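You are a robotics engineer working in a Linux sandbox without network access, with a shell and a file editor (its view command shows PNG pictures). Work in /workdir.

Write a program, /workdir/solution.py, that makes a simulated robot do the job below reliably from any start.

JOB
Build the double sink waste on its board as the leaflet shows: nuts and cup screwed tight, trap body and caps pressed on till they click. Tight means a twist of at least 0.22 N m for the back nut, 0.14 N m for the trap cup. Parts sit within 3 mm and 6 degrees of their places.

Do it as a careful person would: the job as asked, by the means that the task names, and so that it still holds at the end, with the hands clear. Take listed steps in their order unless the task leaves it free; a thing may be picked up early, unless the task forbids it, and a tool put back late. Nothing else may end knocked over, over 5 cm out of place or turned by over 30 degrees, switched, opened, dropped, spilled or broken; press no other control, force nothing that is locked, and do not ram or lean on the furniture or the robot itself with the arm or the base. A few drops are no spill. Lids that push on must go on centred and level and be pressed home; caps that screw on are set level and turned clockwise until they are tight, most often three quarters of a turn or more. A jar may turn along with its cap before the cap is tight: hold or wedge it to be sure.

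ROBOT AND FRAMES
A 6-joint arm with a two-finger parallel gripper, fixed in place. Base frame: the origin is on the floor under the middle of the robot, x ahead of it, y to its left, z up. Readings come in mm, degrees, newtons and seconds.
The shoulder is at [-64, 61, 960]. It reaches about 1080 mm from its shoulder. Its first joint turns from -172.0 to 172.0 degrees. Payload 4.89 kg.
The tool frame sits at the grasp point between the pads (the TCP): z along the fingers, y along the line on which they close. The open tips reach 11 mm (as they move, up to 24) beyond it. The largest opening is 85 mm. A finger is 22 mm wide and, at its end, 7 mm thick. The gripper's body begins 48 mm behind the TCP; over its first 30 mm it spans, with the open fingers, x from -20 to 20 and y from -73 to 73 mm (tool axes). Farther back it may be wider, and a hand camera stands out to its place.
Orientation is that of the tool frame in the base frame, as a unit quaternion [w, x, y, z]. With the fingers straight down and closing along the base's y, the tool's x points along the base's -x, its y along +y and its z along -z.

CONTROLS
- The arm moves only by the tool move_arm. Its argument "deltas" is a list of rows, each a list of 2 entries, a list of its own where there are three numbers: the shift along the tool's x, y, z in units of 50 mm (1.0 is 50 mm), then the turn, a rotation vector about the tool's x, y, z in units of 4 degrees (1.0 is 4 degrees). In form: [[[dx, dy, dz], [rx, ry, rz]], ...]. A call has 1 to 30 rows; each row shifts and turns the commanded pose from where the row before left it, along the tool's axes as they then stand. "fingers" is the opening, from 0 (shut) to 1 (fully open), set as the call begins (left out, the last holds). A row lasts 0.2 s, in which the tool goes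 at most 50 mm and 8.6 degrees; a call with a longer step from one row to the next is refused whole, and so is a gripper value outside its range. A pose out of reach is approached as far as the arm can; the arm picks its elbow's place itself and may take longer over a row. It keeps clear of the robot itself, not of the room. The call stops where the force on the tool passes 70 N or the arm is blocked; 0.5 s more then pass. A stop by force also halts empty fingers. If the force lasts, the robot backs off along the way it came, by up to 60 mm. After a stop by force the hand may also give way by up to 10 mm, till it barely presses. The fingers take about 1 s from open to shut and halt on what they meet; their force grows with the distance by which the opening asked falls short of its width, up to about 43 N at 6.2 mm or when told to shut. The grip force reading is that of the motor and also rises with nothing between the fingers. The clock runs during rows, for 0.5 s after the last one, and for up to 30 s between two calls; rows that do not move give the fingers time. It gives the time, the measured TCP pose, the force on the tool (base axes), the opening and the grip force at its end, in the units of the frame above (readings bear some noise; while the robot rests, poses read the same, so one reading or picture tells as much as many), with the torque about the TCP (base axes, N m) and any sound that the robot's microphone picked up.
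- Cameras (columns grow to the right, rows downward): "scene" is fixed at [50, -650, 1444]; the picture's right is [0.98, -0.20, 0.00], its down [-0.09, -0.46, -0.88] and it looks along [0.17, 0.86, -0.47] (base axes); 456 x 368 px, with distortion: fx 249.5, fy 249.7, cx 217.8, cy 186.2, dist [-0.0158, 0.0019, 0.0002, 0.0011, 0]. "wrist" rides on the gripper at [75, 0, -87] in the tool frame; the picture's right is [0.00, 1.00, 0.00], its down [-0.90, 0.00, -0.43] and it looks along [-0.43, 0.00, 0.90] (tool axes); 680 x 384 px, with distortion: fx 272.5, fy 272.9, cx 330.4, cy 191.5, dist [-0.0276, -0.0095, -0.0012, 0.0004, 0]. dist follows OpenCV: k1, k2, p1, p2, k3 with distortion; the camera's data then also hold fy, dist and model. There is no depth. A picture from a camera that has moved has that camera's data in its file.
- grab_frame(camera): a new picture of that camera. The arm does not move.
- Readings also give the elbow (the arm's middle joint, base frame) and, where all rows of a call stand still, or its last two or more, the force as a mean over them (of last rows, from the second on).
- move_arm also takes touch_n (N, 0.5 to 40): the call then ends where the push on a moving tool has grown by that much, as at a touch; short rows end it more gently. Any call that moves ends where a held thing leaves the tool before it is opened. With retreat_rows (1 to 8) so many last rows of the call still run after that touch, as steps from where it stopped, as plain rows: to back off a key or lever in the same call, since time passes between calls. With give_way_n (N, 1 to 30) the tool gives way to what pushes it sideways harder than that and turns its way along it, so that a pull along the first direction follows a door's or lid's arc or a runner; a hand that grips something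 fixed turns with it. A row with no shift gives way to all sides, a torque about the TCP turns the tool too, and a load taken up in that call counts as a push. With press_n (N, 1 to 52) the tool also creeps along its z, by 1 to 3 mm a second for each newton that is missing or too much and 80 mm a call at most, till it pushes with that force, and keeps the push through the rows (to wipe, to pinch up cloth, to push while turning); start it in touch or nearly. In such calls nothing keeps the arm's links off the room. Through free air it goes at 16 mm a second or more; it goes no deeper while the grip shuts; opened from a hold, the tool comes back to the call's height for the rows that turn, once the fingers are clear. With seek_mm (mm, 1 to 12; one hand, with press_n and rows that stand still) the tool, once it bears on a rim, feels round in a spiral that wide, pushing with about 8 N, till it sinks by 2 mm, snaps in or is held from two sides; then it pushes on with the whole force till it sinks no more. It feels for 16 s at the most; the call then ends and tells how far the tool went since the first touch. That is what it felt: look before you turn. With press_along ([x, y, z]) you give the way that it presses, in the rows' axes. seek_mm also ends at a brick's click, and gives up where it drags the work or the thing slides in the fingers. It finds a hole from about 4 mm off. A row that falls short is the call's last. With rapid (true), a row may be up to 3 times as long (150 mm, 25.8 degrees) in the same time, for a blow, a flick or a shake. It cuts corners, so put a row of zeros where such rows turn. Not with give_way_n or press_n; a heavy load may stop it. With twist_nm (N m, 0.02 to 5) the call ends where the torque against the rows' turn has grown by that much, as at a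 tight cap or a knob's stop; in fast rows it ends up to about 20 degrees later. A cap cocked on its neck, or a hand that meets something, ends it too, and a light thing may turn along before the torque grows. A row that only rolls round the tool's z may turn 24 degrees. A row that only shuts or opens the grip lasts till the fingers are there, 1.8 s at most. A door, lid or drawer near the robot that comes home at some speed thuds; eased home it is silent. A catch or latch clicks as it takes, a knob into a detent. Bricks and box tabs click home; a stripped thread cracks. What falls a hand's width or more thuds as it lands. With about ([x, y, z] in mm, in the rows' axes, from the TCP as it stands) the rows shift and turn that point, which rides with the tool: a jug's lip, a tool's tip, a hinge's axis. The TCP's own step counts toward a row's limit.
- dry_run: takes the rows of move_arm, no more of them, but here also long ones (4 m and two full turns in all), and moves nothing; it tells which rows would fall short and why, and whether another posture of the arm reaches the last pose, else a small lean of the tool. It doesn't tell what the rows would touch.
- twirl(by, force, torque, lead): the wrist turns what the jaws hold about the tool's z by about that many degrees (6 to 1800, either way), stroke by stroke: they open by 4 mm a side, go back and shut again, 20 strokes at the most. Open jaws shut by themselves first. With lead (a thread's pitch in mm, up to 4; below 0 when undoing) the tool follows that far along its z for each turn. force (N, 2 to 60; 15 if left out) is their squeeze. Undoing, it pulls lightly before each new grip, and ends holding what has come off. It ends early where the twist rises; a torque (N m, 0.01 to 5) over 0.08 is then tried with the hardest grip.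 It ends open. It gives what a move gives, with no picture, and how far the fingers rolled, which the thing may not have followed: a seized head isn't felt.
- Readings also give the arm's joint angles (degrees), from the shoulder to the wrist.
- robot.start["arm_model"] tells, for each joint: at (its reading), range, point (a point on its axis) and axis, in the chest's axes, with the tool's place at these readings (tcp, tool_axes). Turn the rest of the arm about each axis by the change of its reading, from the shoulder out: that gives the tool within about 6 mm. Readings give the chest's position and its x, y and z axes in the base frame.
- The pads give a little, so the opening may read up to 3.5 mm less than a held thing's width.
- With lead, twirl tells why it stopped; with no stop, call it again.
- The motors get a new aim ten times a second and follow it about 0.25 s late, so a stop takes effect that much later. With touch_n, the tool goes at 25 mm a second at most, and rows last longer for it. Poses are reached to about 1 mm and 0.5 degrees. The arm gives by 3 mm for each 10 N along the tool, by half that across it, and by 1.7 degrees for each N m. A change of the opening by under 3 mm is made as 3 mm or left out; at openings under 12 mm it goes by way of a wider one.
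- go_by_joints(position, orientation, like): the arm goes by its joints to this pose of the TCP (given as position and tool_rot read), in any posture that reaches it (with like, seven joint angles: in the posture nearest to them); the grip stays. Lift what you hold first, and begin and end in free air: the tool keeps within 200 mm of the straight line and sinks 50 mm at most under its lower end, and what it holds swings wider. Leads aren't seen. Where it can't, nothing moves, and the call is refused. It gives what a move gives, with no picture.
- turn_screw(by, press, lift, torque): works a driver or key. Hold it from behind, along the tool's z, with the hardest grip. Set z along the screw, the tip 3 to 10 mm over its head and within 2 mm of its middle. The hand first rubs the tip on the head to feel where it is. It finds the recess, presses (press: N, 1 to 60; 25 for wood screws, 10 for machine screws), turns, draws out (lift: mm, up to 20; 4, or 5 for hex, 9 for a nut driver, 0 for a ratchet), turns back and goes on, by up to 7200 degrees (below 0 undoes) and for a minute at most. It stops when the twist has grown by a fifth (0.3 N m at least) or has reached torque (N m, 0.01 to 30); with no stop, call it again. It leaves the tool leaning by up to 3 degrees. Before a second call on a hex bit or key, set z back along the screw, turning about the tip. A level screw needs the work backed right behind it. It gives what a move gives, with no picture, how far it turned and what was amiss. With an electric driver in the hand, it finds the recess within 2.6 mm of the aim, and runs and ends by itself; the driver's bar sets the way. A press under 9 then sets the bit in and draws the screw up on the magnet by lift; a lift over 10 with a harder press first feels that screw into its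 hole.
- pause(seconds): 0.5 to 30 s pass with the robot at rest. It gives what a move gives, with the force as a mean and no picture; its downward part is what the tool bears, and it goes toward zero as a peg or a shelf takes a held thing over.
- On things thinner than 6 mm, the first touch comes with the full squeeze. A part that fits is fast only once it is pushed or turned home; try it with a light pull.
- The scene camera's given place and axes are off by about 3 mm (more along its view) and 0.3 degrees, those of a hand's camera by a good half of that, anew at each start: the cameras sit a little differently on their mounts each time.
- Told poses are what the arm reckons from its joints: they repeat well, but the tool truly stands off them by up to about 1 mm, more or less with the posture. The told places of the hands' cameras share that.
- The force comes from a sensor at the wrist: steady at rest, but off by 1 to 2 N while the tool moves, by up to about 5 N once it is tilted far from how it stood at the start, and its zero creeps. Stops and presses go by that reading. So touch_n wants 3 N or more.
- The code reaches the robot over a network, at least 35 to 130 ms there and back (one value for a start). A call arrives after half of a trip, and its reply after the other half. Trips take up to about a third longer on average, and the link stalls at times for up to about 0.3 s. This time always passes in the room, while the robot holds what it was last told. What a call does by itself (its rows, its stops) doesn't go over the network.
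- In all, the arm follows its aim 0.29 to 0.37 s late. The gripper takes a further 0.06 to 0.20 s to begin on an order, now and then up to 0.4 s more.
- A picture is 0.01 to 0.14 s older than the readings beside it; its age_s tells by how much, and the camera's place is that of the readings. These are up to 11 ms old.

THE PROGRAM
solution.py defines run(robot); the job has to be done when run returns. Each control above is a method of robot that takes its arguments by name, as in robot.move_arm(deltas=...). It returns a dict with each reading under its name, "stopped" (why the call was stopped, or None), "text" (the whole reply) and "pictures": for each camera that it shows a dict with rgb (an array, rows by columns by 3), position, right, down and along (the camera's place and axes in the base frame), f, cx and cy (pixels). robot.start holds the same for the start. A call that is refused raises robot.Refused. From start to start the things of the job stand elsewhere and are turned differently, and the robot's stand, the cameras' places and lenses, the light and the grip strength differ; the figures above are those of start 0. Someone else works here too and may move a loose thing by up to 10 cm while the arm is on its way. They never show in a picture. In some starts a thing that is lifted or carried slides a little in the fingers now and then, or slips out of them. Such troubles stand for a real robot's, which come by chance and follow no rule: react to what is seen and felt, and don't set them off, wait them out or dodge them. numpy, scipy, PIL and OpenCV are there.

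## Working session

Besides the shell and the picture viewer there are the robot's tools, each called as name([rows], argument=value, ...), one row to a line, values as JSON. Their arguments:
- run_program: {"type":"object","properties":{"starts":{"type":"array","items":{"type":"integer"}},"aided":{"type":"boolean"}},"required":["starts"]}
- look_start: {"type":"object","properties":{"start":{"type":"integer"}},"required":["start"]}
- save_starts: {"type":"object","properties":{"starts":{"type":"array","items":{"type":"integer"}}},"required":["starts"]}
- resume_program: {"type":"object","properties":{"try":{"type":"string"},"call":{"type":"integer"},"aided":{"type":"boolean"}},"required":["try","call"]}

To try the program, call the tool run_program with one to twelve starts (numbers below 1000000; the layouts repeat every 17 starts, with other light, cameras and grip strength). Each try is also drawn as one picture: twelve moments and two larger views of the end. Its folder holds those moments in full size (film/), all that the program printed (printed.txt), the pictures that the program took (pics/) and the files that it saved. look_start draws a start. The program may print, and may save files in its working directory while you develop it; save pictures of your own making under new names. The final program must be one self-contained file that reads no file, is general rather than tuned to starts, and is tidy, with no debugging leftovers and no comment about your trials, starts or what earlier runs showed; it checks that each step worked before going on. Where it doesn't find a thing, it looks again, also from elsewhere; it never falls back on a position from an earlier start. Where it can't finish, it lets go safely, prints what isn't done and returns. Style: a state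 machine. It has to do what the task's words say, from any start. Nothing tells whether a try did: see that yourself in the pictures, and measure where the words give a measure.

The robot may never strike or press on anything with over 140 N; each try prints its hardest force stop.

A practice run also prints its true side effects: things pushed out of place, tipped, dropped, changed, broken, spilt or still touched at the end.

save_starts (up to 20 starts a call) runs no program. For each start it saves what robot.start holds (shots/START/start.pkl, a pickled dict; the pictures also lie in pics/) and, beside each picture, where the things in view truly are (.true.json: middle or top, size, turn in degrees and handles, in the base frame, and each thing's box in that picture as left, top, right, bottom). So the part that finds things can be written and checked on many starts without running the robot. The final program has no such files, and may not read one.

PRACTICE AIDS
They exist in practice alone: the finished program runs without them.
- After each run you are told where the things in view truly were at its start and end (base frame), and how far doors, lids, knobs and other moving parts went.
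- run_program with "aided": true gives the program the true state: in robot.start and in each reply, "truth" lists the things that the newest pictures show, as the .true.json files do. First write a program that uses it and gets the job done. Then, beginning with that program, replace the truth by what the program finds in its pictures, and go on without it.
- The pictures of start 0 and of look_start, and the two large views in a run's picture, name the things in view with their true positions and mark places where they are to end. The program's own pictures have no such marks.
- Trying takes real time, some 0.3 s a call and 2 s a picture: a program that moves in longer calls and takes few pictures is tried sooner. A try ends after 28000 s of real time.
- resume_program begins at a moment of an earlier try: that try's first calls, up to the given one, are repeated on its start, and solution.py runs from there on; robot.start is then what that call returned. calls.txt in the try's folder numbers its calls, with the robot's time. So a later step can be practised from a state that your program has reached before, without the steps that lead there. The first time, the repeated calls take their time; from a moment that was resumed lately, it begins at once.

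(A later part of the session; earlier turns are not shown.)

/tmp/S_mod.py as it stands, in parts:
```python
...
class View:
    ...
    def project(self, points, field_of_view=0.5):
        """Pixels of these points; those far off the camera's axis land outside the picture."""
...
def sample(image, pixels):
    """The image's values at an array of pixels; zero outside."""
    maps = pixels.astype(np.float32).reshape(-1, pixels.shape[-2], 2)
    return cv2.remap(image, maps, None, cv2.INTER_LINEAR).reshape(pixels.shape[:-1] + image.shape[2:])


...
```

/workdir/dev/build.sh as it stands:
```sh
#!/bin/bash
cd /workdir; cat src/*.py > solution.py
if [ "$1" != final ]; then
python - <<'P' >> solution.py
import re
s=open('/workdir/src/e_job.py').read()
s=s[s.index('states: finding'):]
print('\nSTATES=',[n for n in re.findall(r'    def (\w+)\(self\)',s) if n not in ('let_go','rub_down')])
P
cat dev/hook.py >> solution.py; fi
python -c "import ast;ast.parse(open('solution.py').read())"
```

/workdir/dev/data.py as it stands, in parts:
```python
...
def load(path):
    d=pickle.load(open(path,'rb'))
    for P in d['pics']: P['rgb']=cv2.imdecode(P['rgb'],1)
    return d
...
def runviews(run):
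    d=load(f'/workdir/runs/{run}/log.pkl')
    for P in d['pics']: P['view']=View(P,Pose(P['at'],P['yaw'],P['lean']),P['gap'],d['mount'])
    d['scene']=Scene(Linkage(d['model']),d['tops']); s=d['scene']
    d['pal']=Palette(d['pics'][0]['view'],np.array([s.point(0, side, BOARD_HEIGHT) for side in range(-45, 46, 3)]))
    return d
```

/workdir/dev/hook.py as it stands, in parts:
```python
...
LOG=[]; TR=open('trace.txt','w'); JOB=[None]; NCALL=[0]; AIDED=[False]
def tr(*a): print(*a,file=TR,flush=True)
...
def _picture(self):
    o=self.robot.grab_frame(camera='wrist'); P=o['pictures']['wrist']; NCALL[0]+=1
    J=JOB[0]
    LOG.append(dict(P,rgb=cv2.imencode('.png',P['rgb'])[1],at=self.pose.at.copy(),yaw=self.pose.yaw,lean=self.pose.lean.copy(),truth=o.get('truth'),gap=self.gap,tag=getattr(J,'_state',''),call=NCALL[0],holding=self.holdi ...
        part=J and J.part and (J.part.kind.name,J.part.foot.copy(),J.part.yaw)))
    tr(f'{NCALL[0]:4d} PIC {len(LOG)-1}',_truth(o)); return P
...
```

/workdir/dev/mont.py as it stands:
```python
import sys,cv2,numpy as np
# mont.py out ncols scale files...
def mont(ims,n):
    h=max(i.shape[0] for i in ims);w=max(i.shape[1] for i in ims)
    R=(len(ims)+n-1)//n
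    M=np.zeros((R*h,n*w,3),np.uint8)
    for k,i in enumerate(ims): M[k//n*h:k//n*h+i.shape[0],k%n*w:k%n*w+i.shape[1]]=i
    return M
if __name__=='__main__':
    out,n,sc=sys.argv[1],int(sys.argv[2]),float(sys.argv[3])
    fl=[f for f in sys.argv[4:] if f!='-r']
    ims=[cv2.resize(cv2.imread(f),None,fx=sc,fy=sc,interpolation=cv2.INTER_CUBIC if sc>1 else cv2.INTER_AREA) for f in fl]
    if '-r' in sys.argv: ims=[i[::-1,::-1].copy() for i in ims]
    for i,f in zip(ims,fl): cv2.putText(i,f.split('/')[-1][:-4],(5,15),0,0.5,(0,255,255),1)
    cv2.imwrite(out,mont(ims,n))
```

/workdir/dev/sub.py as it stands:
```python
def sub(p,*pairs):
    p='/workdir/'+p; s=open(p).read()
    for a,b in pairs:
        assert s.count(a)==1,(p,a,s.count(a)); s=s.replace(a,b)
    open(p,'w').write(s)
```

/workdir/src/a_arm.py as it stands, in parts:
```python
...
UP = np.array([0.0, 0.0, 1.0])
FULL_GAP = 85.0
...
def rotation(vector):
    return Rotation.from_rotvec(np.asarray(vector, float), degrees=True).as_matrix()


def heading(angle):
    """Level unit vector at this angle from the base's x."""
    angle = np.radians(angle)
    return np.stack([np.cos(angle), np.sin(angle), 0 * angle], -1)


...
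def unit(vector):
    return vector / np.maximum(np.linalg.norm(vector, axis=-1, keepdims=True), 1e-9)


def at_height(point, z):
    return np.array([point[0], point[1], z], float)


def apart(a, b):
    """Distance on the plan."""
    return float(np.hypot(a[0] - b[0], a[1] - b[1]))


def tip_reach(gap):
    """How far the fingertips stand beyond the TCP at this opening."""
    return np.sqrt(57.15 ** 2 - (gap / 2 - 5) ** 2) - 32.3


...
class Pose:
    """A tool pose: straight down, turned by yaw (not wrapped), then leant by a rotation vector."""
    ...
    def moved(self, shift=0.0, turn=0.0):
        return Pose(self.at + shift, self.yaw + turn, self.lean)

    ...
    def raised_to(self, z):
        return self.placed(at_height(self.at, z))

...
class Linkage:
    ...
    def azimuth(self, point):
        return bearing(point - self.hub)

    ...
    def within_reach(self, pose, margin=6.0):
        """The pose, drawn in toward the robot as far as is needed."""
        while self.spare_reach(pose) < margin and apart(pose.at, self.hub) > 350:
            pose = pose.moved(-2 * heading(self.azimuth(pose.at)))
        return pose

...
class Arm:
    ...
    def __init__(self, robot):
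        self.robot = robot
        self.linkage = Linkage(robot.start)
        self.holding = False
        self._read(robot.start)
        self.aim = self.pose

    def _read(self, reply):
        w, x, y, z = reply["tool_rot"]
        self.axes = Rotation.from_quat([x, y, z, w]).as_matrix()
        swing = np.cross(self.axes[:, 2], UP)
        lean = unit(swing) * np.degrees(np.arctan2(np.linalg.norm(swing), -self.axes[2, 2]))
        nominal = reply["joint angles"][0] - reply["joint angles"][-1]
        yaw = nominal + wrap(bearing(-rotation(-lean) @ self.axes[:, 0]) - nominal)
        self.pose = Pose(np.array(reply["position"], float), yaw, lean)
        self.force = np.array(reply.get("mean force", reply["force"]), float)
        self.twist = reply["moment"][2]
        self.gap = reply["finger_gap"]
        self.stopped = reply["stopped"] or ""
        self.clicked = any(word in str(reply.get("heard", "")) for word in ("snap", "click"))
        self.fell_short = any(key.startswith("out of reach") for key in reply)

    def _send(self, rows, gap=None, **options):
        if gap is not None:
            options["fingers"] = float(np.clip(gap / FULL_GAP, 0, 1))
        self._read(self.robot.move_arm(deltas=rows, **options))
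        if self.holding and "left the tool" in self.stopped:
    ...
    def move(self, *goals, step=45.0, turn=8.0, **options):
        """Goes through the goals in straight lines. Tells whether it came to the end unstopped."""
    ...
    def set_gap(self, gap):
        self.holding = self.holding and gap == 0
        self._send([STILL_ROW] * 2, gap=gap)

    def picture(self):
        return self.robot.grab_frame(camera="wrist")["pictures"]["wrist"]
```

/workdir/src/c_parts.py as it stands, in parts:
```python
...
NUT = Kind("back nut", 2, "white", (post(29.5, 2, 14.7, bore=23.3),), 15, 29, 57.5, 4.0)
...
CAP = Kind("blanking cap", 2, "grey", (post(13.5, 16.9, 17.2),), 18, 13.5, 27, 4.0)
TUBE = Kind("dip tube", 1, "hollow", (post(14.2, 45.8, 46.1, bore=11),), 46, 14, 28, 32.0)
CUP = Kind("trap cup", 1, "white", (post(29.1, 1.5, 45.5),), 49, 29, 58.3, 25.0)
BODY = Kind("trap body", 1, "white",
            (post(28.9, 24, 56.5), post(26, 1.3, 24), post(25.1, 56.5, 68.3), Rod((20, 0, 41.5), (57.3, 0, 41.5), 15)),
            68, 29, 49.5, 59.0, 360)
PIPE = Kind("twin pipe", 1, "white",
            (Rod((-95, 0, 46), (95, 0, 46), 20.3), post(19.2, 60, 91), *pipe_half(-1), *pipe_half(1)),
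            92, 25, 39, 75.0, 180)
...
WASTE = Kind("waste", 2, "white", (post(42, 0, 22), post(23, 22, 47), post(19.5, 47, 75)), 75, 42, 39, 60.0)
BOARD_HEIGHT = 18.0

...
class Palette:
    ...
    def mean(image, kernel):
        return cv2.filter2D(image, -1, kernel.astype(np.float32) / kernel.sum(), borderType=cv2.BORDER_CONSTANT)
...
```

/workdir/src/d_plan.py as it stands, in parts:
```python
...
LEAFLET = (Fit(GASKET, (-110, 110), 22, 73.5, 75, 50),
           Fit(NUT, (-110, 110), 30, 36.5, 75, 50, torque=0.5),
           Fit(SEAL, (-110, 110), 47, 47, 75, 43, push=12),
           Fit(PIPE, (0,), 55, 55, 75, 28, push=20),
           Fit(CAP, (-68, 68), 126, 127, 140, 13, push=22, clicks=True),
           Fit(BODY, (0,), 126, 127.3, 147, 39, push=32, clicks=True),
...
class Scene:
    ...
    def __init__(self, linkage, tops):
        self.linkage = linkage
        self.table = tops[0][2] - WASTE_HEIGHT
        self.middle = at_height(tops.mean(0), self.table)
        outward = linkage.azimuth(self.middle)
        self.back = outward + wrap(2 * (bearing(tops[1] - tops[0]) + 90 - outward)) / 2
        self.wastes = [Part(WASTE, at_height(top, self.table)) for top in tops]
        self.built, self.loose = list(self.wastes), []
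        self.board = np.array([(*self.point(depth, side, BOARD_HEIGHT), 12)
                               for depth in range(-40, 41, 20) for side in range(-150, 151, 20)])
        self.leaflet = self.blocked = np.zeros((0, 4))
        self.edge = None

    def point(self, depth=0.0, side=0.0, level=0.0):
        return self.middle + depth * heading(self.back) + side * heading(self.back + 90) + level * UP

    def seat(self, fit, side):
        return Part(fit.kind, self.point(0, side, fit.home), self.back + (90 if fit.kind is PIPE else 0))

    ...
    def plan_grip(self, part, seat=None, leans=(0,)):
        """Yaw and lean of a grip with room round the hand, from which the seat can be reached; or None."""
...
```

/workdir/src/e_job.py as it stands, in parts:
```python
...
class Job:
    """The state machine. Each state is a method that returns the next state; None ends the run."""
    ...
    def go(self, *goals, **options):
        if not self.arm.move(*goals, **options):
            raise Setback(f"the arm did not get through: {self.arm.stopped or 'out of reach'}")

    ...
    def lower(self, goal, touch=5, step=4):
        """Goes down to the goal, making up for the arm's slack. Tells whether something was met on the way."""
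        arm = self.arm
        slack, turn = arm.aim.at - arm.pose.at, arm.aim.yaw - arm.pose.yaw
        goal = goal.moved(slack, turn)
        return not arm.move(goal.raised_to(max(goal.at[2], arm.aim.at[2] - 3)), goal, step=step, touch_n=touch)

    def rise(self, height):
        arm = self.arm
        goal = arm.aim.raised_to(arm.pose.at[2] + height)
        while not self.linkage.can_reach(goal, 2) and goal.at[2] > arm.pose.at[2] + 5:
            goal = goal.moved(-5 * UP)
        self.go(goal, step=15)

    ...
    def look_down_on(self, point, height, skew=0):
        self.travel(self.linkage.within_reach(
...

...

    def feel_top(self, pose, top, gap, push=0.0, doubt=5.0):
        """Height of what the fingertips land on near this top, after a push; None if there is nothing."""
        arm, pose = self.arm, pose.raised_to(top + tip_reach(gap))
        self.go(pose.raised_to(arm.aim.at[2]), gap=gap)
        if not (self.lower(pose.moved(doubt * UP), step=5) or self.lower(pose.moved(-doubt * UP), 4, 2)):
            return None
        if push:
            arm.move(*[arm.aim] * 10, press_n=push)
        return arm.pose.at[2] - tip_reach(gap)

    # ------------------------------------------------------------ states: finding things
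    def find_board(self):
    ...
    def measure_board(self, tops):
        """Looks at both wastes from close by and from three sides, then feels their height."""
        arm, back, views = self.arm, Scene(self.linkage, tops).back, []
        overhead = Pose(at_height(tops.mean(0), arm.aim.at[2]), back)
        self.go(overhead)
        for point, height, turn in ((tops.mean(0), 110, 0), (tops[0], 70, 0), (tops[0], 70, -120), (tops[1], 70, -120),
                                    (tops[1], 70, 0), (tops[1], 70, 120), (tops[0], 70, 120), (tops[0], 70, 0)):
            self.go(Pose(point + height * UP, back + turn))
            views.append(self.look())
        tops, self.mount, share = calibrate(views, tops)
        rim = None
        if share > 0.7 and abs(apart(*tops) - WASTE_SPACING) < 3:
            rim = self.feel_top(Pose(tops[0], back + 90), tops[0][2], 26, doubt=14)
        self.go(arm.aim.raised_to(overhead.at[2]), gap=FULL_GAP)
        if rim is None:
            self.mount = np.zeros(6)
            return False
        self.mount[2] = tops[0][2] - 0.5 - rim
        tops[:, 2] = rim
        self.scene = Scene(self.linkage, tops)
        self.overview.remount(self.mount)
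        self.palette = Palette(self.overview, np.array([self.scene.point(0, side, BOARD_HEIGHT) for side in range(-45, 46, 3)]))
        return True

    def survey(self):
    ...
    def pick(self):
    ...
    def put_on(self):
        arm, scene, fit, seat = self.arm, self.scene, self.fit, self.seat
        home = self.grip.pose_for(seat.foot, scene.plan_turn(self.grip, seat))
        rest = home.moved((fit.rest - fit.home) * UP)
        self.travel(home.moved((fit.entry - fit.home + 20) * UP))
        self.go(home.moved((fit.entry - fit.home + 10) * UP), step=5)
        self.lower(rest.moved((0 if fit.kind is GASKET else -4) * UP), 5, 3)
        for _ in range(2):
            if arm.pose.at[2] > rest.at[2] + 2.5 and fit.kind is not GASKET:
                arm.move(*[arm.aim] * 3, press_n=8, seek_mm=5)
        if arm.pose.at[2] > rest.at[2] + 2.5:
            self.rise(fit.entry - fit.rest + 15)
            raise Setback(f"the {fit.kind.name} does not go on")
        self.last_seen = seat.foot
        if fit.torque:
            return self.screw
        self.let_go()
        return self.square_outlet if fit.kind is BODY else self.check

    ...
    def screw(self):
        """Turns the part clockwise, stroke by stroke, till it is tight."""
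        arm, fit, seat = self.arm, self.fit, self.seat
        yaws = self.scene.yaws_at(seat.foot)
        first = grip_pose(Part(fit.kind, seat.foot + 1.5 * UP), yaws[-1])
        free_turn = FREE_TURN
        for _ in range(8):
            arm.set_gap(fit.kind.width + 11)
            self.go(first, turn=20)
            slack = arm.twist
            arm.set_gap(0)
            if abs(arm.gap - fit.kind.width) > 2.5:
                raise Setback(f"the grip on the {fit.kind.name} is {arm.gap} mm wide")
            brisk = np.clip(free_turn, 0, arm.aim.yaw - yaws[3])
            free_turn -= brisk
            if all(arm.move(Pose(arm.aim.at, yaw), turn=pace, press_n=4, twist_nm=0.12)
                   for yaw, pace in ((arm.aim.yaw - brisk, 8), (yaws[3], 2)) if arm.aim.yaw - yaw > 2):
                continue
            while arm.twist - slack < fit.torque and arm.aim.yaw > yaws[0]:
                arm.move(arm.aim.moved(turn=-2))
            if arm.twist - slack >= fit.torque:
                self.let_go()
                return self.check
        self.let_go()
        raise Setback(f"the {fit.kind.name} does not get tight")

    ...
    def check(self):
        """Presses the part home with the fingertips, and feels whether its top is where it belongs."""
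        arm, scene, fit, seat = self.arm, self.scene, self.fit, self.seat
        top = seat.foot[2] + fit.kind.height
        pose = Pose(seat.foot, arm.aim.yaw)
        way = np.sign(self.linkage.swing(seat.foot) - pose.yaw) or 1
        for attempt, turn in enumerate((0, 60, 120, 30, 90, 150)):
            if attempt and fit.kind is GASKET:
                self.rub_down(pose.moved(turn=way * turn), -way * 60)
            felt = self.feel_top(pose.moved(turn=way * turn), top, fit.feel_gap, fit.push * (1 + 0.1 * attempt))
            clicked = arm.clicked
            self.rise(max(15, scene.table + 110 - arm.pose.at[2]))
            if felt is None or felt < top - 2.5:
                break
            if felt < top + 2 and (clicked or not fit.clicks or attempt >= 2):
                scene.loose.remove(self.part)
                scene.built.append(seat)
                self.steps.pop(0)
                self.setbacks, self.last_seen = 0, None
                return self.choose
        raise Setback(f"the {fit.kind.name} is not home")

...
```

```bash
cd /workdir && grep -n "heard" runs/032_start55/trace.txt runs/033_start65/trace.txt runs/033_start60/trace.txt runs/033_start67/trace.txt | cut -c1-200; for r in 032_start55 033_start65 033_start60 033_start67 033_start59; do echo $r; grep -A12 "== put_on blanking" runs/$r/trace.txt | grep -E "INHAND|TOUCH|seek|PIC" | cut -c1-190;  grep -A12 "== check blanking" runs/$r/trace.txt | grep -E "press_n|feel" | cut -c1-150; grep -A8 "== pick trap body" runs/$r/trace.txt | grep -c PIC; done; python - <<'E'
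import pickle
for r in ['032_start55','033_start65','033_start60','033_start67','033_start59']:
    d=pickle.load(open(f'/workdir/runs/{r}/log.pkl','rb')); last=None
    for P in d['pics']:
        c=[(t['centre'],t['foot_top_z'],t['tilt']) for t in P['truth'] if t['name']=='blanking cap' and 850<t['centre'][2]<860]
        if c: last=c
    print(r,last,d['tops'].round(1).tolist())
print(d['pics'][-1]['truth'][0])
E
```

```text
runs/032_start55/trace.txt:370: 250  500.0 n3  [710.1, 181.9, 873.4] y11.4 l0.2 F [-1.1 -0.3  4. ] Mz 0.02 g 26.6 {'press_n': 8, 'seek_mm': 5} row 3: it sank and bears again, or is held from two sides
runs/032_start55/trace.txt:431: 288  563.2 n10 [710.9, 318.2, 887.5] y-84.9 l0.3 F [-4. -2. 19.] Mz 0.01 g 13.7 {'press_n': 22.0}  {'heard': 'snap'}
runs/032_start55/trace.txt:469: 310  607.6 n10 [710.7, 250.6, 936.7] y0.2 l0.4 F [-4.5 -1.2 27.4] Mz 0.04 g 36.7 {'press_n': 32.0}  {'heard': 'snap'}
runs/033_start65/trace.txt:263: 187  404.5 n5  [680.7, 84.0, 837.6] y1.9 l0.1 F [0.6 0.7 0. ] Mz -0.01 g 12.5  row 4: the held thing left the tool {'heard': 'thud'}
runs/033_start65/trace.txt:400: 268  541.0 n3  [710.7, 131.2, 873.0] y-17.5 l0.1 F [-0.3  0.1  3.9] Mz 0.02 g 26.5 {'press_n': 8, 'seek_mm': 5} row 3: it sank and bears again, or is held from two side
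runs/033_start65/trace.txt:459: 304  603.3 n10 [710.7, 267.1, 887.4] y23.2 l0.2 F [-4.2 -0.6 18.8] Mz 0.02 g 12.9 {'press_n': 22.0}  {'heard': 'snap'}
runs/033_start65/trace.txt:497: 326  644.6 n10 [710.5, 198.0, 936.9] y-0.1 l0.4 F [-4.4 -0.2 27.7] Mz -0.02 g 33.1 {'press_n': 32.0}  {'heard': 'snap'}
runs/033_start60/trace.txt:107:  80  150.3 n6  [400.7, -543.7, 841.3] y-69.1 l0.3 F [0.  0.2 0.7] Mz -0.02 g 0.0  row 4: the held thing left the tool {'heard': 'thud'}
runs/033_start60/trace.txt:492: 327  617.6 n10 [452.9, -550.3, 887.9] y-29.7 l0.5 F [-0.5  3.1 18.8] Mz -0.02 g 13.1 {'press_n': 22.0}  {'heard': 'snap'}
runs/033_start60/trace.txt:518: 342  640.7 n2  [549.9, -455.3, 875.0] y-59.2 l0.2 F [0.1 0.3 0.1] Mz -0.03 g 38.9 {'gap': 38.5}  {'heard': 'snap'}
runs/033_start60/trace.txt:602: 397  748.2 n10 [501.5, -502.8, 936.8] y-44.7 l0.3 F [-1.6  3.7 26.9] Mz -0.05 g 38.0 {'press_n': 32.0}  {'heard': 'snap'}
runs/033_start67/trace.txt:418: 280  540.1 n2  [710.3, 232.7, 876.2] y16.6 l0.1 F [-0.1 -0.8  0.1] Mz 0.01 g 38.8 {'gap': 38.5}  {'heard': 'snap'}
032_start55
 248 PIC 41 [709.0, 182.0, 879.0] z[870.0, 888.0] tilt 0 yaw -60.0 | [703.0, 450.0, 729.0] z[720.0, 738.0] tilt 0 yaw -169.0
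   INHAND blanking cap tool xyz [ 0.9 -0.2 -1.1] tilt 0 yaw 
 249  497.7 n10 [710.1, 181.8, 884.5] y11.4 l0.2 F [-0.4 -0.7  0.4] Mz 0.0 g 26.6 {'touch_n': 5} row 8: TOUCH 
 250  500.0 n3  [710.1, 181.9, 873.4] y11.4 l0.2 F [-1.1 -0.3  4. ] Mz 0.02 g 26.6 {'press_n': 8, 'seek_mm': 5} row 3: it sank and bears again, or is held from two sides {'the tool went sinc
 281 PIC 44 [711.0, 182.0, 855.0] z[846.0, 864.0] tilt 0 yaw -60.0 | [710.0, 318.0, 879.0] z[870.0, 888.0] tilt 0 yaw -169.0
   INHAND blanking cap tool xyz [ 0.2 -0.4 -0.5] tilt 0 yaw 
 282  553.8 n11 [709.9, 318.2, 875.0] y-84.9 l0.2 F [-0.5 -0.6  1.2] Mz 0.01 g 26.6 {'touch_n': 5} row 11: TOUCH 
 256  509.5 n10 [711.1, 182.0, 887.9] y11.4 l0.3 F [-4.5 -1.1 19.3] Mz 0.03 g 13.7 {'press_n': 22.0}  
   -> feel_top 863.07 
 288  563.2 n10 [710.9, 318.2, 887.5] y-84.9 l0.3 F [-4. -2. 19.] Mz 0.01 g 13.7 {'press_n': 22.0}  {'heard': 'snap'}
   -> feel_top 862.67 
1
033_start65
 266 PIC 45 [722.0, 426.0, 729.0] z[720.0, 738.0] tilt 0 yaw 108.0 | [710.0, 132.0, 880.0] z[871.0, 889.0] tilt 0 yaw 64.0
   INHAND blanking cap tool xyz [ 0.   1.1 -1. ] tilt 0 yaw 
 267  538.7 n11 [710.3, 131.5, 884.5] y-17.5 l0.2 F [ 0.3  0.5 -0.4] Mz -0.04 g 26.5 {'touch_n': 5} row 8: TOUCH 
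 268  541.0 n3  [710.7, 131.2, 873.0] y-17.5 l0.1 F [-0.3  0.1  3.9] Mz 0.02 g 26.5 {'press_n': 8, 'seek_mm': 5} row 3: it sank and bears again, or is held from two sides {'the tool went sin
 297 PIC 48 [709.0, 267.0, 880.0] z[871.0, 889.0] tilt 0 yaw 107.0 | [711.0, 132.0, 855.0] z[846.0, 864.0] tilt 0 yaw 64.0
   INHAND blanking cap tool xyz [ 1.2  0.4 -1.3] tilt 0 yaw 
 298  593.6 n11 [710.9, 267.9, 874.8] y23.2 l0.2 F [0.2 0.6 1.3] Mz 0.02 g 26.9 {'touch_n': 5} row 11: TOUCH 
 274  551.0 n10 [710.9, 131.3, 887.6] y-17.5 l0.3 F [-2.3 -0.4 19.2] Mz 0.04 g 12.9 {'press_n': 22.0}  
   -> feel_top 862.77 
 304  603.3 n10 [710.7, 267.1, 887.4] y23.2 l0.2 F [-4.2 -0.6 18.8] Mz 0.02 g 12.9 {'press_n': 22.0}  {'heard': 'snap'}
   -> feel_top 862.57 
1
033_start60
 320 PIC 57 [388.0, -474.0, 729.0] z[720.0, 738.0] tilt 0 yaw -30.0 | [454.0, -550.0, 879.0] z[870.0, 888.0] tilt 1 yaw 48.0
   INHAND blanking cap tool xyz [-0.5  0.4 -0.1] tilt 1 yaw 
 321  607.9 n11 [452.8, -550.0, 874.9] y-29.8 l0.3 F [0.7 0.  1.6] Mz -0.01 g 26.5 {'touch_n': 5} row 11: TOUCH 
 340 PIC 60 [550.0, -454.0, 879.0] z[870.0, 888.0] tilt 0 yaw -30.0 | [454.0, -550.0, 855.0] z[846.0, 864.0] tilt 0 yaw 48.0
   INHAND blanking cap tool xyz [-0.3  1.2 -0.6] tilt 0 yaw 
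 341  639.4 n10 [549.9, -455.2, 875.0] y-59.2 l0.2 F [0.1 0.3 1. ] Mz -0.02 g 26.5 {'touch_n': 5} row 10: TOUCH 
 327  617.6 n10 [452.9, -550.3, 887.9] y-29.7 l0.5 F [-0.5  3.1 18.8] Mz -0.02 g 13.1 {'press_n': 22.0}  {'heard': 'snap'}
   -> feel_top 863.07 
 347  648.7 n10 [549.4, -454.6, 889.1] y-59.3 l0.3 F [-1.6  3.  19.5] Mz -0.04 g 12.9 {'press_n': 22.0}  
   -> feel_top 864.27 
2
033_start67
 278 PIC 45 [641.0, 452.0, 729.0] z[720.0, 738.0] tilt 0 yaw -12.0 | [710.0, 232.0, 879.0] z[870.0, 888.0] tilt 0 yaw 111.0
   INHAND blanking cap tool xyz [ 1.1 -0.6 -0.3] tilt 0 yaw 
 279  538.8 n10 [710.3, 232.7, 876.2] y16.6 l0.1 F [-0.1 -0.5  0.9] Mz 0.0 g 26.9 {'touch_n': 5} row 10: TOUCH 
 285  547.7 n10 [711.0, 233.6, 889.4] y16.7 l0.3 F [-2.  -1.4 19.2] Mz 0.01 g 12.9 {'press_n': 22.0}  
   -> feel_top 864.57 
0
033_start59
 272 PIC 45 [709.0, 231.0, 879.0] z[870.0, 888.0] tilt 0 yaw 71.0 | [581.0, 100.0, 729.0] z[720.0, 738.0] tilt 0 yaw -35.0
   INHAND blanking cap tool xyz [-0.5 -0.2 -1.2] tilt 0 yaw 
 273  544.8 n10 [709.8, 231.5, 874.6] y23.0 l0.2 F [-0.4  0.7  0.1] Mz -0.02 g 26.8 {'touch_n': 5} row 10: TOUCH 
 292 PIC 48 [710.0, 232.0, 855.0] z[846.0, 864.0] tilt 0 yaw 71.0 | [709.0, 367.0, 880.0] z[871.0, 889.0] tilt 0 yaw -35.0
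   INHAND blanking cap tool xyz [-0.1  0.1 -1.1] tilt 0 yaw 
 293  578.0 n11 [709.8, 368.5, 875.0] y6.5 l0.4 F [0.  1.4 0. ] Mz -0.01 g 26.4 {'touch_n': 5} row 11: TOUCH 
 279  554.2 n10 [710.0, 231.9, 888.0] y23.0 l0.6 F [-2.2  1.5 18.7] Mz -0.02 g 13.2 {'press_n': 22.0}  {'heard': 'snap'}
   -> feel_top 863.17 
 299  587.7 n10 [710.2, 368.1, 887.8] y6.5 l0.4 F [-1.6  0.6 18.4] Mz -0.04 g 13.6 {'press_n': 22.0}  {'heard': 'snap'}
   -> feel_top 862.97 
2
032_start55 [([711.0, 182.0, 855.0], [846.0, 864.0], 0), ([711.0, 318.0, 855.0], [846.0, 864.0], 0)] [[710.3, 140.1, 794.2], [710.2, 360.1, 794.2]]
033_start65 [([711.0, 268.0, 855.0], [846.0, 864.0], 0), ([711.0, 132.0, 855.0], [846.0, 864.0], 0)] [[710.3, 309.4, 794.0], [710.2, 89.5, 794.0]]
033_start60 [([550.0, -454.0, 856.0], [847.0, 865.0], 0), ([454.0, -550.0, 855.0], [846.0, 864.0], 0)] [[423.1, -579.8, 794.6], [579.0, -424.1, 794.6]]
033_start67 [([710.0, 232.0, 856.0], [847.0, 865.0], 0)] [[710.5, 190.9, 794.7], [710.3, 411.0, 794.7]]
033_start59 [([710.0, 231.0, 855.0], [846.0, 864.0], 0), ([710.0, 367.0, 855.0], [846.0, 864.0], 0)] [[709.4, 409.6, 794.3], [709.3, 189.5, 794.3]]
{'name': 'twin pipe', 'centre': [710.0, 299.0, 821.0], 'size': [270.0, 50.0, 92.0], 'yaw': -90.0, 'tilt': 0, 'foot_top_z': [775.0, 867.0]}
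```

```bash
cd /workdir && cat > /tmp/t5.py <<'E'
import sys,time; sys.path.insert(0,'/workdir/dev')
from data import *
ims=[]
for run in ('033_start67','033_start60'):
    d=runviews(run); sc=d['scene']; v=d['pics'][1]['view']
    dep,sid=np.meshgrid(np.arange(80,-80,-.4),np.arange(190,-190,-.4),indexing='ij')
    g=sc.middle+dep[...,None]*heading(sc.back)+sid[...,None]*heading(sc.back+90)+18*UP
    for v in (d['pics'][1]['view'],d['pics'][0]['view']):
        im=sample(v.rgb,v.project(g))[...,::-1].astype(np.uint8).copy()
        for s_ in (-165,165): cv2.line(im,(int((190-s_)/.4),0),(int((190-s_)/.4),400),(0,0,255),1)
        for s_ in (-50,50): cv2.line(im,(0,int((80-s_)/.4)),(950,int((80-s_)/.4)),(0,0,255),1)
        ims.append(cv2.resize(im,None,fx=.8,fy=.8))
cv2.imwrite('/tmp/a.png',mont(ims,2))
E
export OMP_NUM_THREADS=1 OPENBLAS_NUM_THREADS=1; python /tmp/t5.py
```

```text
(no output)
```

View /tmp/a.png

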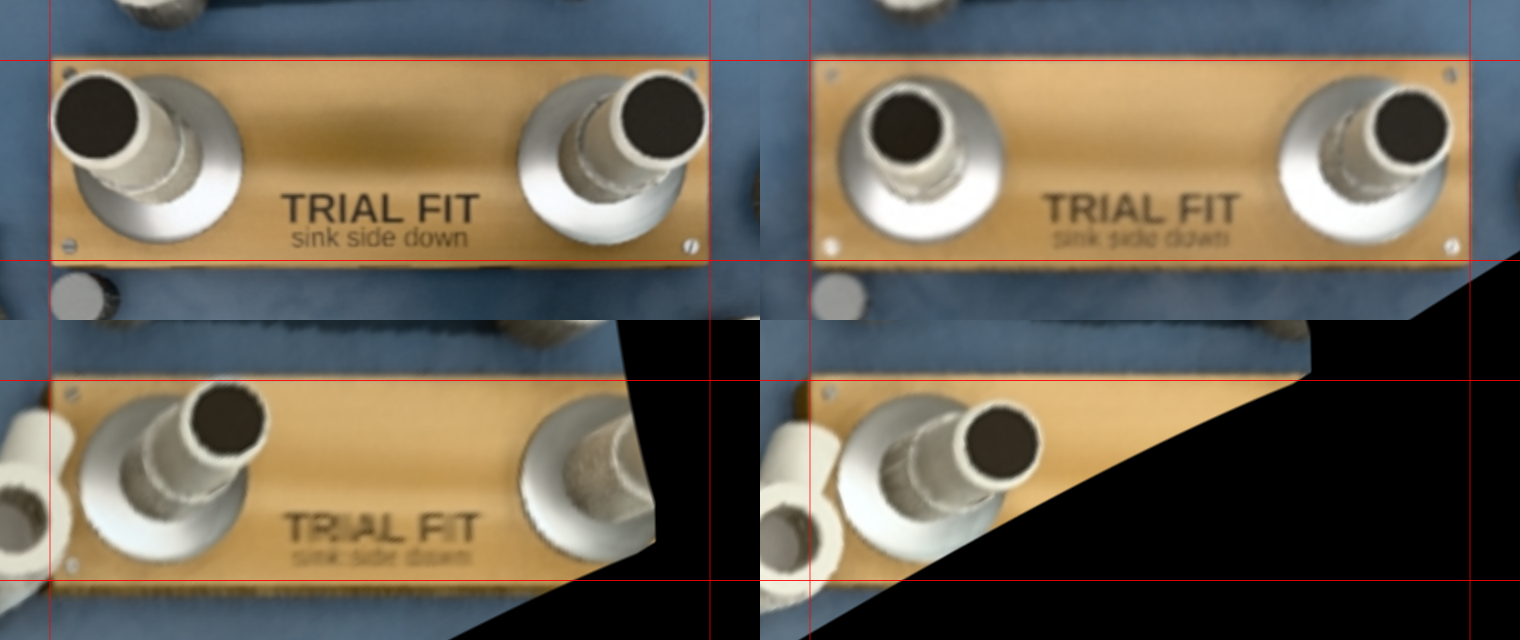

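```bash
cd /workdir && python - <<'E'
import sys; sys.path.insert(0,'dev')
from sub import sub
sub('src/d_plan.py',
('''        self.board = np.array([(*self.point(depth, side, BOARD_HEIGHT), 12)
                               for depth in range(-40, 41, 20) for side in range(-150, 151, 20)])
''','''        self.board = np.array([(*self.point(depth * (BOARD_DEPTH / 2 - radius), side * (BOARD_LENGTH / 2 - radius),
                                            BOARD_HEIGHT), radius + 1)
                               for radius, depths, sides in ((20, 5, 20), (4, 2, 41), (4, 13, 2))
                               for depth in np.linspace(-1, 1, depths) for side in np.linspace(-1, 1, sides)])
'''))
sub('src/c_parts.py',('BOARD_HEIGHT = 18.0','BOARD_LENGTH, BOARD_DEPTH, BOARD_HEIGHT = 330.0, 104.0, 18.0'))
sub('src/a_arm.py',
('''        self.holding = False
        self._read(robot.start)''','''        self.holding = self.clicked = False
        self._read(robot.start)'''),
('''        self.clicked = any(word in str(reply.get("heard", "")) for word in ("snap", "click"))
        self.fell_short = any(key.startswith("out of reach") for key in reply)
''','''        self.fell_short = any(key.startswith("out of reach") for key in reply)
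        self._listen(reply)

    def _listen(self, reply):
        self.clicked = self.clicked or any(word in str(reply.get("heard", "")) for word in ("snap", "click"))
'''),
('''        return self.robot.grab_frame(camera="wrist")["pictures"]["wrist"]''','''        reply = self.robot.grab_frame(camera="wrist")
        self._listen(reply)
        return reply["pictures"]["wrist"]'''))
sub('dev/hook.py',("P=o['pictures']['wrist']; NCALL[0]+=1","P=o['pictures']['wrist']; NCALL[0]+=1; self._listen(o)"))
sub('src/e_job.py',
('''        overhead = Pose(at_height(tops.mean(0), arm.aim.at[2]), back)
''','''        overhead = self.linkage.within_reach(Pose(tops.mean(0) + 230 * UP, back))
'''),
('''        self.go(arm.aim.raised_to(overhead.at[2]), gap=FULL_GAP)
''','''        self.rise(100)
        self.go(overhead, gap=FULL_GAP)
'''),
('''top, gap, push=0.0, doubt=5.0):
        """Height of what the fingertips land on near this top, after a push; None if there is nothing."""''','''top, gap, doubt=5.0):
        """Height of what the fingertips land on near this top; None if there is nothing."""'''),
('''        if push:
            arm.move(*[arm.aim] * 10, press_n=push)
        return arm.pose.at[2] - tip_reach(gap)
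''','''        return arm.pose.at[2] - tip_reach(gap)
'''),
('''            felt = self.feel_top(pose.moved(turn=way * turn), top, fit.feel_gap, fit.push * (1 + 0.1 * attempt))
            clicked = arm.clicked
            self.rise(max(15, scene.table + 110 - arm.pose.at[2]))
            if felt is None or felt < top - 2.5:
                break
            if felt < top + 2 and (clicked or not fit.clicks or attempt >= 2):
''','''            felt = self.feel_top(pose.moved(turn=way * turn), top, fit.feel_gap)
            there = felt is not None and felt > top - 2.5
            if there and fit.push:
                arm.move(*[arm.aim] * 10, press_n=fit.push * (1 + 0.1 * attempt))
                felt = arm.pose.at[2] - tip_reach(arm.gap)
            self.rise(max(15, scene.table + 110 - arm.pose.at[2]))
            if not there:
                break
            if felt < top + 2 and (arm.clicked or not fit.clicks):
'''),
('''        self.lower(rest.moved((0 if''','''        arm.clicked = False
        self.lower(rest.moved((0 if'''),
('''            self.go(first, turn=20)
''','''            self.go(Pose(first.at, arm.aim.yaw))
            self.go(arm.aim.moved(turn=first.yaw - arm.aim.yaw), turn=20)
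'''))
E
cat > /tmp/e_drop.py <<'E'
def run(robot):
    J=Job(robot); JOB[0]=J; a=J.arm
    try:
        J.find_board(); J.survey(); sc=J.scene
        rng=np.random.default_rng(int(abs(sum(p.foot[0] for p in sc.loose))))
        for kind in (CAP,CAP,TUBE,CUP,BODY,NUT,PIPE,CAP,TUBE,CUP,BODY,CAP,TUBE,CUP):
            c=[p for p in sc.loose if p.kind is kind and sc.plan_grip(p) and not getattr(p,'odd',0)]
            if not c: continue
            J.part=p=c[rng.integers(len(c))]; J.moving_aside=True
            try: J.pick()
            except Setback as e: J.rise(60); continue
            fit=[f for f in LEAFLET if f.kind is kind][0]; seat=sc.seat(fit,fit.sides[0])
            z=a.pose.at[2]-25+fit.entry+20
            a.holding=False
            J.go(J.linkage.within_reach(a.aim.raised_to(z)))
            d=unit(at_height(seat.foot-p.foot,0)); start=a.pose.at.copy()
            a.move(a.aim.moved(120*d),step=30,gap=85)
            a.set_gap(85)
            out=[]
            for sk in (-60,60):
                J.go(J.linkage.within_reach(Pose(at_height(start+50*d,sc.table+260),J.linkage.azimuth(start)+sk))); a.picture()
                out+=[t for t in LOG[-1]['truth'] if t['name']==kind.name]
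            if not out: tr('RESULT',kind.name,'unseen'); print(kind.name,'unseen'); sc.loose.remove(p); continue
            t=min(out,key=lambda t:apart(t['centre'],start+40*d)); loc=(np.array(t['centre'])-sc.middle)@rotation(sc.back*UP)
            print(kind.name,'moved %.0f'%apart(t['centre'],start),'tilt',t['tilt'],'at',loc.round())
            cen=np.array(t['centre'],float)
            if kind is BODY and t['tilt']<5: cen-=14.5*heading(t['yaw']+90)
            p.foot=at_height(cen,t['foot_top_z'][0] if t['tilt']<5 else sc.table); p.yaw=t['yaw']+90*(kind is BODY); p.odd=t['tilt']>5
            if p.odd:
                for sk in (-120,0,120):
                    J._state='odd '+kind.name; J.look_down_on(p.foot,190,sk)
    except Exception: tr(traceback.format_exc()); print(traceback.format_exc())
    pickle.dump(dict(pics=LOG,mount=J.mount,tops=np.array([w.foot+75*UP for w in J.scene.wastes]),model={k:robot.start[k] for k in('arm_model','chest position')}),open('log.pkl','wb'))
E
dev/build.sh; cat /tmp/e_drop.py >> solution.py
```

```text
(no output)
```

run_program(starts=[58,63,55,57], aided=true)

```text
start 58: the program ran to its end; ended at 314 s after 170 calls; force stops 0; side effects: none; picture: runs/034_start58/film.png
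truly, at the start (base frame, mm): twin pipe middle [865.0, 415.0, 766.0], turned -89.0 degrees; gasket middle [601.0, 541.0, 724.0], turned 38.0 degrees; seal ring middle [650.0, 725.0, 724.0], turned -164.0 degrees; gasket middle [692.0, 100.0, 724.0], turned 2.0 degrees; seal ring middle [581.0, 189.0, 724.0], turned -62.0 degrees; dip tube middle [877.0, -1.0, 743.0], turned 108.0 degrees; back nut middle [700.0, 586.0, 727.0], turned 155.0 degrees; blanking cap middle [630.0, 323.0, 729.0], turned -21.0 degrees; back nut middle [637.0, -20.0, 727.0], turned 132.0 degrees; blanking cap middle [634.0, 401.0, 729.0], turned 18.0 degrees; trap body middle [822.0, 671.0, 754.0], turned 94.0 degrees; trap cup middle [762.0, 9.0, 744.0], turned -97.0 degrees
truly, at the end (base frame, mm): twin pipe middle [862.0, 418.0, 766.0], turned -92.0 degrees; gasket middle [601.0, 541.0, 724.0], turned 38.0 degrees; seal ring middle [650.0, 725.0, 724.0], turned -164.0 degrees; gasket middle [692.0, 100.0, 724.0], turned 2.0 degrees; seal ring middle [581.0, 189.0, 724.0], turned -62.0 degrees; dip tube middle [869.0, -119.0, 734.0], turned 170.0 degrees; back nut middle [700.0, 586.0, 727.0], turned 155.0 degrees; blanking cap middle [653.0, 315.0, 729.0], turned -18.0 degrees; back nut middle [644.0, -24.0, 727.0], turned 129.0 degrees; blanking cap middle [621.0, 440.0, 729.0], turned 21.0 degrees; trap body middle [822.0, 671.0, 754.0], turned 94.0 degrees; trap cup middle [790.0, -246.0, 749.0], turned -175.0 degrees; leaflet middle [1034.0, 350.0, 853.0], turned -90.0 degrees
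blanking cap moved 79 tilt 0 at [-130.  -28.   10.]
dip tube moved 119 tilt 90 at [ 109. -469.   15.]
trap cup moved 256 tilt 90 at [  30. -596.   30.]
back nut moved 9 tilt 0 at [-116. -375.    8.]
twin pipe moved 9 tilt 0 at [102.  68.  47.]
blanking cap moved 25 tilt 0 at [-107.  -35.   10.]

start 63: the program ran to its end; ended at 337 s after 177 calls; force stops 0; side effects: none; picture: runs/034_start63/film.png
truly, at the start (base frame, mm): twin pipe middle [880.0, 390.0, 766.0], turned -85.0 degrees; gasket middle [624.0, 359.0, 724.0], turned 157.0 degrees; seal ring middle [878.0, 586.0, 724.0], turned -107.0 degrees; gasket middle [763.0, 160.0, 724.0], turned 59.0 degrees; seal ring middle [645.0, 224.0, 724.0], turned 32.0 degrees; dip tube middle [837.0, 163.0, 743.0], turned -76.0 degrees; back nut middle [793.0, 706.0, 727.0], turned -37.0 degrees; blanking cap middle [673.0, 445.0, 729.0], turned 178.0 degrees; back nut middle [841.0, -24.0, 727.0], turned 174.0 degrees; blanking cap middle [629.0, 519.0, 729.0], turned -37.0 degrees; trap body middle [678.0, 750.0, 754.0], turned -30.0 degrees; trap cup middle [645.0, 88.0, 744.0], turned 173.0 degrees
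truly, at the end (base frame, mm): twin pipe middle [870.0, 385.0, 766.0], turned -85.0 degrees; gasket middle [624.0, 359.0, 724.0], turned 157.0 degrees; seal ring middle [878.0, 586.0, 724.0], turned -107.0 degrees; gasket middle [763.0, 160.0, 724.0], turned 59.0 degrees; seal ring middle [645.0, 224.0, 724.0], turned 32.0 degrees; dip tube middle [916.0, 53.0, 734.0], turned 31.0 degrees; back nut middle [793.0, 706.0, 727.0], turned -37.0 degrees; blanking cap middle [684.0, 443.0, 729.0], turned -179.0 degrees; back nut middle [839.0, -12.0, 727.0], turned 175.0 degrees; blanking cap middle [624.0, 513.0, 729.0], turned -36.0 degrees; trap body middle [678.0, 750.0, 754.0], turned -30.0 degrees; trap cup middle [705.0, -148.0, 744.0], turned -146.0 degrees; leaflet middle [1034.0, 400.0, 853.0], turned -90.0 degrees
blanking cap moved 15 tilt 0 at [-87.  60.  10.]
blanking cap moved 73 tilt 0 at [-87.  60.  10.]
dip tube moved 136 tilt 90 at [ 156. -347.   15.]
trap cup moved 244 tilt 180 at [ -55. -548.   25.]
back nut moved 13 tilt 0 at [  79. -412.    8.]
twin pipe moved 0 tilt 0 at [110. -15.  47.]
blanking cap moved 20 tilt 0 at [-76.  43.  10.]

start 55: the program ran to its end; ended at 385 s after 187 calls; force stops 0; side effects: waste cap1 on the floor; picture: runs/034_start55/film.png
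truly, at the start (base frame, mm): twin pipe middle [821.0, 256.0, 766.0], turned -90.0 degrees; gasket middle [599.0, 540.0, 724.0], turned -9.0 degrees; seal ring middle [578.0, 245.0, 724.0], turned -29.0 degrees; gasket middle [601.0, 386.0, 724.0], turned 9.0 degrees; seal ring middle [708.0, -73.0, 724.0], turned -69.0 degrees; dip tube middle [800.0, 86.0, 743.0], turned -114.0 degrees; back nut middle [680.0, 606.0, 727.0], turned -90.0 degrees; blanking cap middle [610.0, 148.0, 729.0], turned -60.0 degrees; back nut middle [814.0, -27.0, 727.0], turned -15.0 degrees; blanking cap middle [703.0, 450.0, 729.0], turned -169.0 degrees; trap body middle [786.0, 511.0, 754.0], turned 51.0 degrees; trap cup middle [918.0, -11.0, 744.0], turned 18.0 degrees
truly, at the end (base frame, mm): twin pipe middle [804.0, 246.0, 749.0], turned -84.0 degrees; gasket middle [599.0, 540.0, 724.0], turned -9.0 degrees; seal ring middle [578.0, 245.0, 724.0], turned -29.0 degrees; gasket middle [601.0, 386.0, 724.0], turned 9.0 degrees; seal ring middle [708.0, -73.0, 724.0], turned -69.0 degrees; dip tube middle [840.0, -294.0, 734.0], turned 88.0 degrees; back nut middle [680.0, 606.0, 727.0], turned -90.0 degrees; blanking cap middle [781.0, -146.0, 9.0], turned -59.0 degrees; back nut middle [789.0, -46.0, 727.0], turned -9.0 degrees; blanking cap middle [685.0, 462.0, 729.0], turned -152.0 degrees; trap body middle [863.0, 390.0, 754.0], turned 21.0 degrees; trap cup middle [868.0, -74.0, 749.0], turned 135.0 degrees; leaflet middle [979.0, 285.0, 853.0], turned -91.0 degrees
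blanking cap moved 316 tilt 0 at [ -7. 200.   9.]
dip tube moved 114 tilt 90 at [ 155. -258.   14.]
trap cup moved 80 tilt 90 at [ 158. -324.   29.]
trap body moved 152 tilt 159 at [156. 116.  37.]
twin pipe moved 15 tilt 101 at [94. -4. 29.]
blanking cap moved 21 tilt 180 at [-25. 212.   9.]

start 57: the program ran to its end; ended at 474 s after 235 calls; force stops 0; side effects: none; picture: runs/034_start57/film.png
truly, at the start (base frame, mm): twin pipe middle [605.0, 365.0, 766.0], turned 4.0 degrees; gasket middle [722.0, 536.0, 724.0], turned -109.0 degrees; seal ring middle [448.0, 457.0, 724.0], turned 126.0 degrees; gasket middle [782.0, -51.0, 724.0], turned -37.0 degrees; seal ring middle [507.0, 286.0, 724.0], turned -176.0 degrees; dip tube middle [830.0, 32.0, 743.0], turned -124.0 degrees; back nut middle [782.0, 633.0, 727.0], turned 31.0 degrees; blanking cap middle [505.0, 170.0, 729.0], turned -30.0 degrees; back nut middle [557.0, 86.0, 727.0], turned 178.0 degrees; blanking cap middle [719.0, 185.0, 729.0], turned -27.0 degrees; trap body middle [595.0, 679.0, 754.0], turned 41.0 degrees; trap cup middle [681.0, 65.0, 744.0], turned -126.0 degrees
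truly, at the end (base frame, mm): twin pipe middle [601.0, 301.0, 758.0], turned 3.0 degrees; gasket middle [722.0, 536.0, 724.0], turned -109.0 degrees; seal ring middle [448.0, 457.0, 724.0], turned 126.0 degrees; gasket middle [782.0, -51.0, 724.0], turned -37.0 degrees; seal ring middle [507.0, 286.0, 724.0], turned -176.0 degrees; dip tube middle [820.0, -12.0, 734.0], turned -174.0 degrees; back nut middle [809.0, 605.0, 727.0], turned 27.0 degrees; back nut middle [562.0, 87.0, 727.0], turned -178.0 degrees; blanking cap middle [809.0, 36.0, 733.0], turned -109.0 degrees; trap body middle [783.0, 658.0, 754.0], turned 120.0 degrees; trap cup middle [725.0, -61.0, 744.0], turned 170.0 degrees; leaflet middle [876.0, 293.0, 853.0], turned -89.0 degrees
blanking cap moved 17 tilt 0 at [ -90. -123.    9.]
blanking cap moved 199 tilt 0 at [ 109. -114.    9.]
dip tube moved 44 tilt 90 at [ 209. -311.   14.]
trap cup moved 3 tilt 0 at [  69. -233.   24.]
trap body moved 179 tilt 180 at [173. 359.  34.]
back nut moved 6 tilt 0 at [ -48. -212.    7.]
twin pipe moved 64 tilt 75 at [-9.  2. 38.]
blanking cap moved 36 tilt 0 at [  76. -101.    9.]
trap cup moved 135 tilt 180 at [ 115. -360.   24.]
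blanking cap moved 203 tilt 90 at [ 199. -263.   13.]
```

```bash
cd /workdir && cat > /tmp/t6.py <<'E'
import sys,time; sys.path.insert(0,'/workdir/dev')
from data import *
ims=[]
for run in ('034_start58','034_start63','034_start55','034_start57'):
    d=runviews(run); P=[p for p in d['pics'] if p['tag'].startswith('odd')]
    seen=set()
    for i,p in enumerate(d['pics']):
        if not p['tag'].startswith('odd'): continue
        nm=p['tag'][4:]; c=[t for t in p['truth'] if t['name']==nm and t['tilt']>5]
        if not c or np.linalg.norm(p['view'].eye[:2]-c[0]['centre'][:2])>200 or p['at'][2]>920 or p['gap']<84: continue
        t=c[0]; v=p['view']; px=v.project(np.array([t['centre']],float))[0]
        key=(nm,tuple(t['centre'])); n=sum(k[:2]==key for k in seen); seen.add(key+(n,))
        if n>=3: continue
        S=200 if nm=='twin pipe' else 100
        im=cv2.getRectSubPix(v.rgb,(S,S),tuple(px))[::-1,::-1,::-1]; im=cv2.resize((im*1.3).clip(0,255).astype(np.uint8),(170,170),interpolation=cv2.INTER_CUBIC)
        cv2.putText(im,f"{run[-2:]}:{i} t{t['tilt']}",(2,12),0,.45,(0,255,255),1); ims.append(im)
        if n==0: print(run,i,t)
cv2.imwrite('/tmp/a.png',mont(ims,9))
E
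export OMP_NUM_THREADS=1 OPENBLAS_NUM_THREADS=1; python /tmp/t6.py
```

```text
034_start58 30 {'name': 'dip tube', 'centre': [869.0, -119.0, 734.0], 'size': [28.0, 28.0, 46.0], 'yaw': 170.0, 'tilt': 90, 'foot_top_z': [715.0, 754.0]}
034_start58 37 {'name': 'trap cup', 'centre': [790.0, -246.0, 749.0], 'size': [58.0, 58.0, 49.0], 'yaw': -175.0, 'tilt': 90, 'foot_top_z': [715.0, 783.0]}
034_start63 32 {'name': 'dip tube', 'centre': [916.0, 53.0, 734.0], 'size': [28.0, 28.0, 46.0], 'yaw': 31.0, 'tilt': 90, 'foot_top_z': [718.0, 751.0]}
034_start63 39 {'name': 'trap cup', 'centre': [705.0, -148.0, 744.0], 'size': [58.0, 58.0, 49.0], 'yaw': -146.0, 'tilt': 180, 'foot_top_z': [720.0, 769.0]}
034_start55 28 {'name': 'dip tube', 'centre': [865.0, -8.0, 734.0], 'size': [28.0, 28.0, 46.0], 'yaw': -150.0, 'tilt': 90, 'foot_top_z': [715.0, 753.0]}
034_start55 35 {'name': 'trap cup', 'centre': [868.0, -74.0, 749.0], 'size': [58.0, 58.0, 49.0], 'yaw': 135.0, 'tilt': 90, 'foot_top_z': [713.0, 785.0]}
034_start55 42 {'name': 'trap body', 'centre': [866.0, 366.0, 757.0], 'size': [58.0, 87.0, 68.0], 'yaw': 10.0, 'tilt': 159, 'foot_top_z': [706.0, 807.0]}
034_start55 50 {'name': 'twin pipe', 'centre': [804.0, 246.0, 749.0], 'size': [270.0, 50.0, 92.0], 'yaw': -84.0, 'tilt': 101, 'foot_top_z': [705.0, 794.0]}
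034_start57 31 {'name': 'dip tube', 'centre': [819.0, -12.0, 734.0], 'size': [28.0, 28.0, 46.0], 'yaw': -174.0, 'tilt': 90, 'foot_top_z': [715.0, 753.0]}
034_start57 42 {'name': 'trap body', 'centre': [783.0, 658.0, 754.0], 'size': [58.0, 87.0, 68.0], 'yaw': 120.0, 'tilt': 180, 'foot_top_z': [720.0, 788.0]}
034_start57 53 {'name': 'twin pipe', 'centre': [601.0, 301.0, 758.0], 'size': [270.0, 50.0, 92.0], 'yaw': 3.0, 'tilt': 75, 'foot_top_z': [722.0, 794.0]}
034_start57 64 {'name': 'trap cup', 'centre': [725.0, -61.0, 744.0], 'size': [58.0, 58.0, 49.0], 'yaw': 170.0, 'tilt': 180, 'foot_top_z': [720.0, 769.0]}
```

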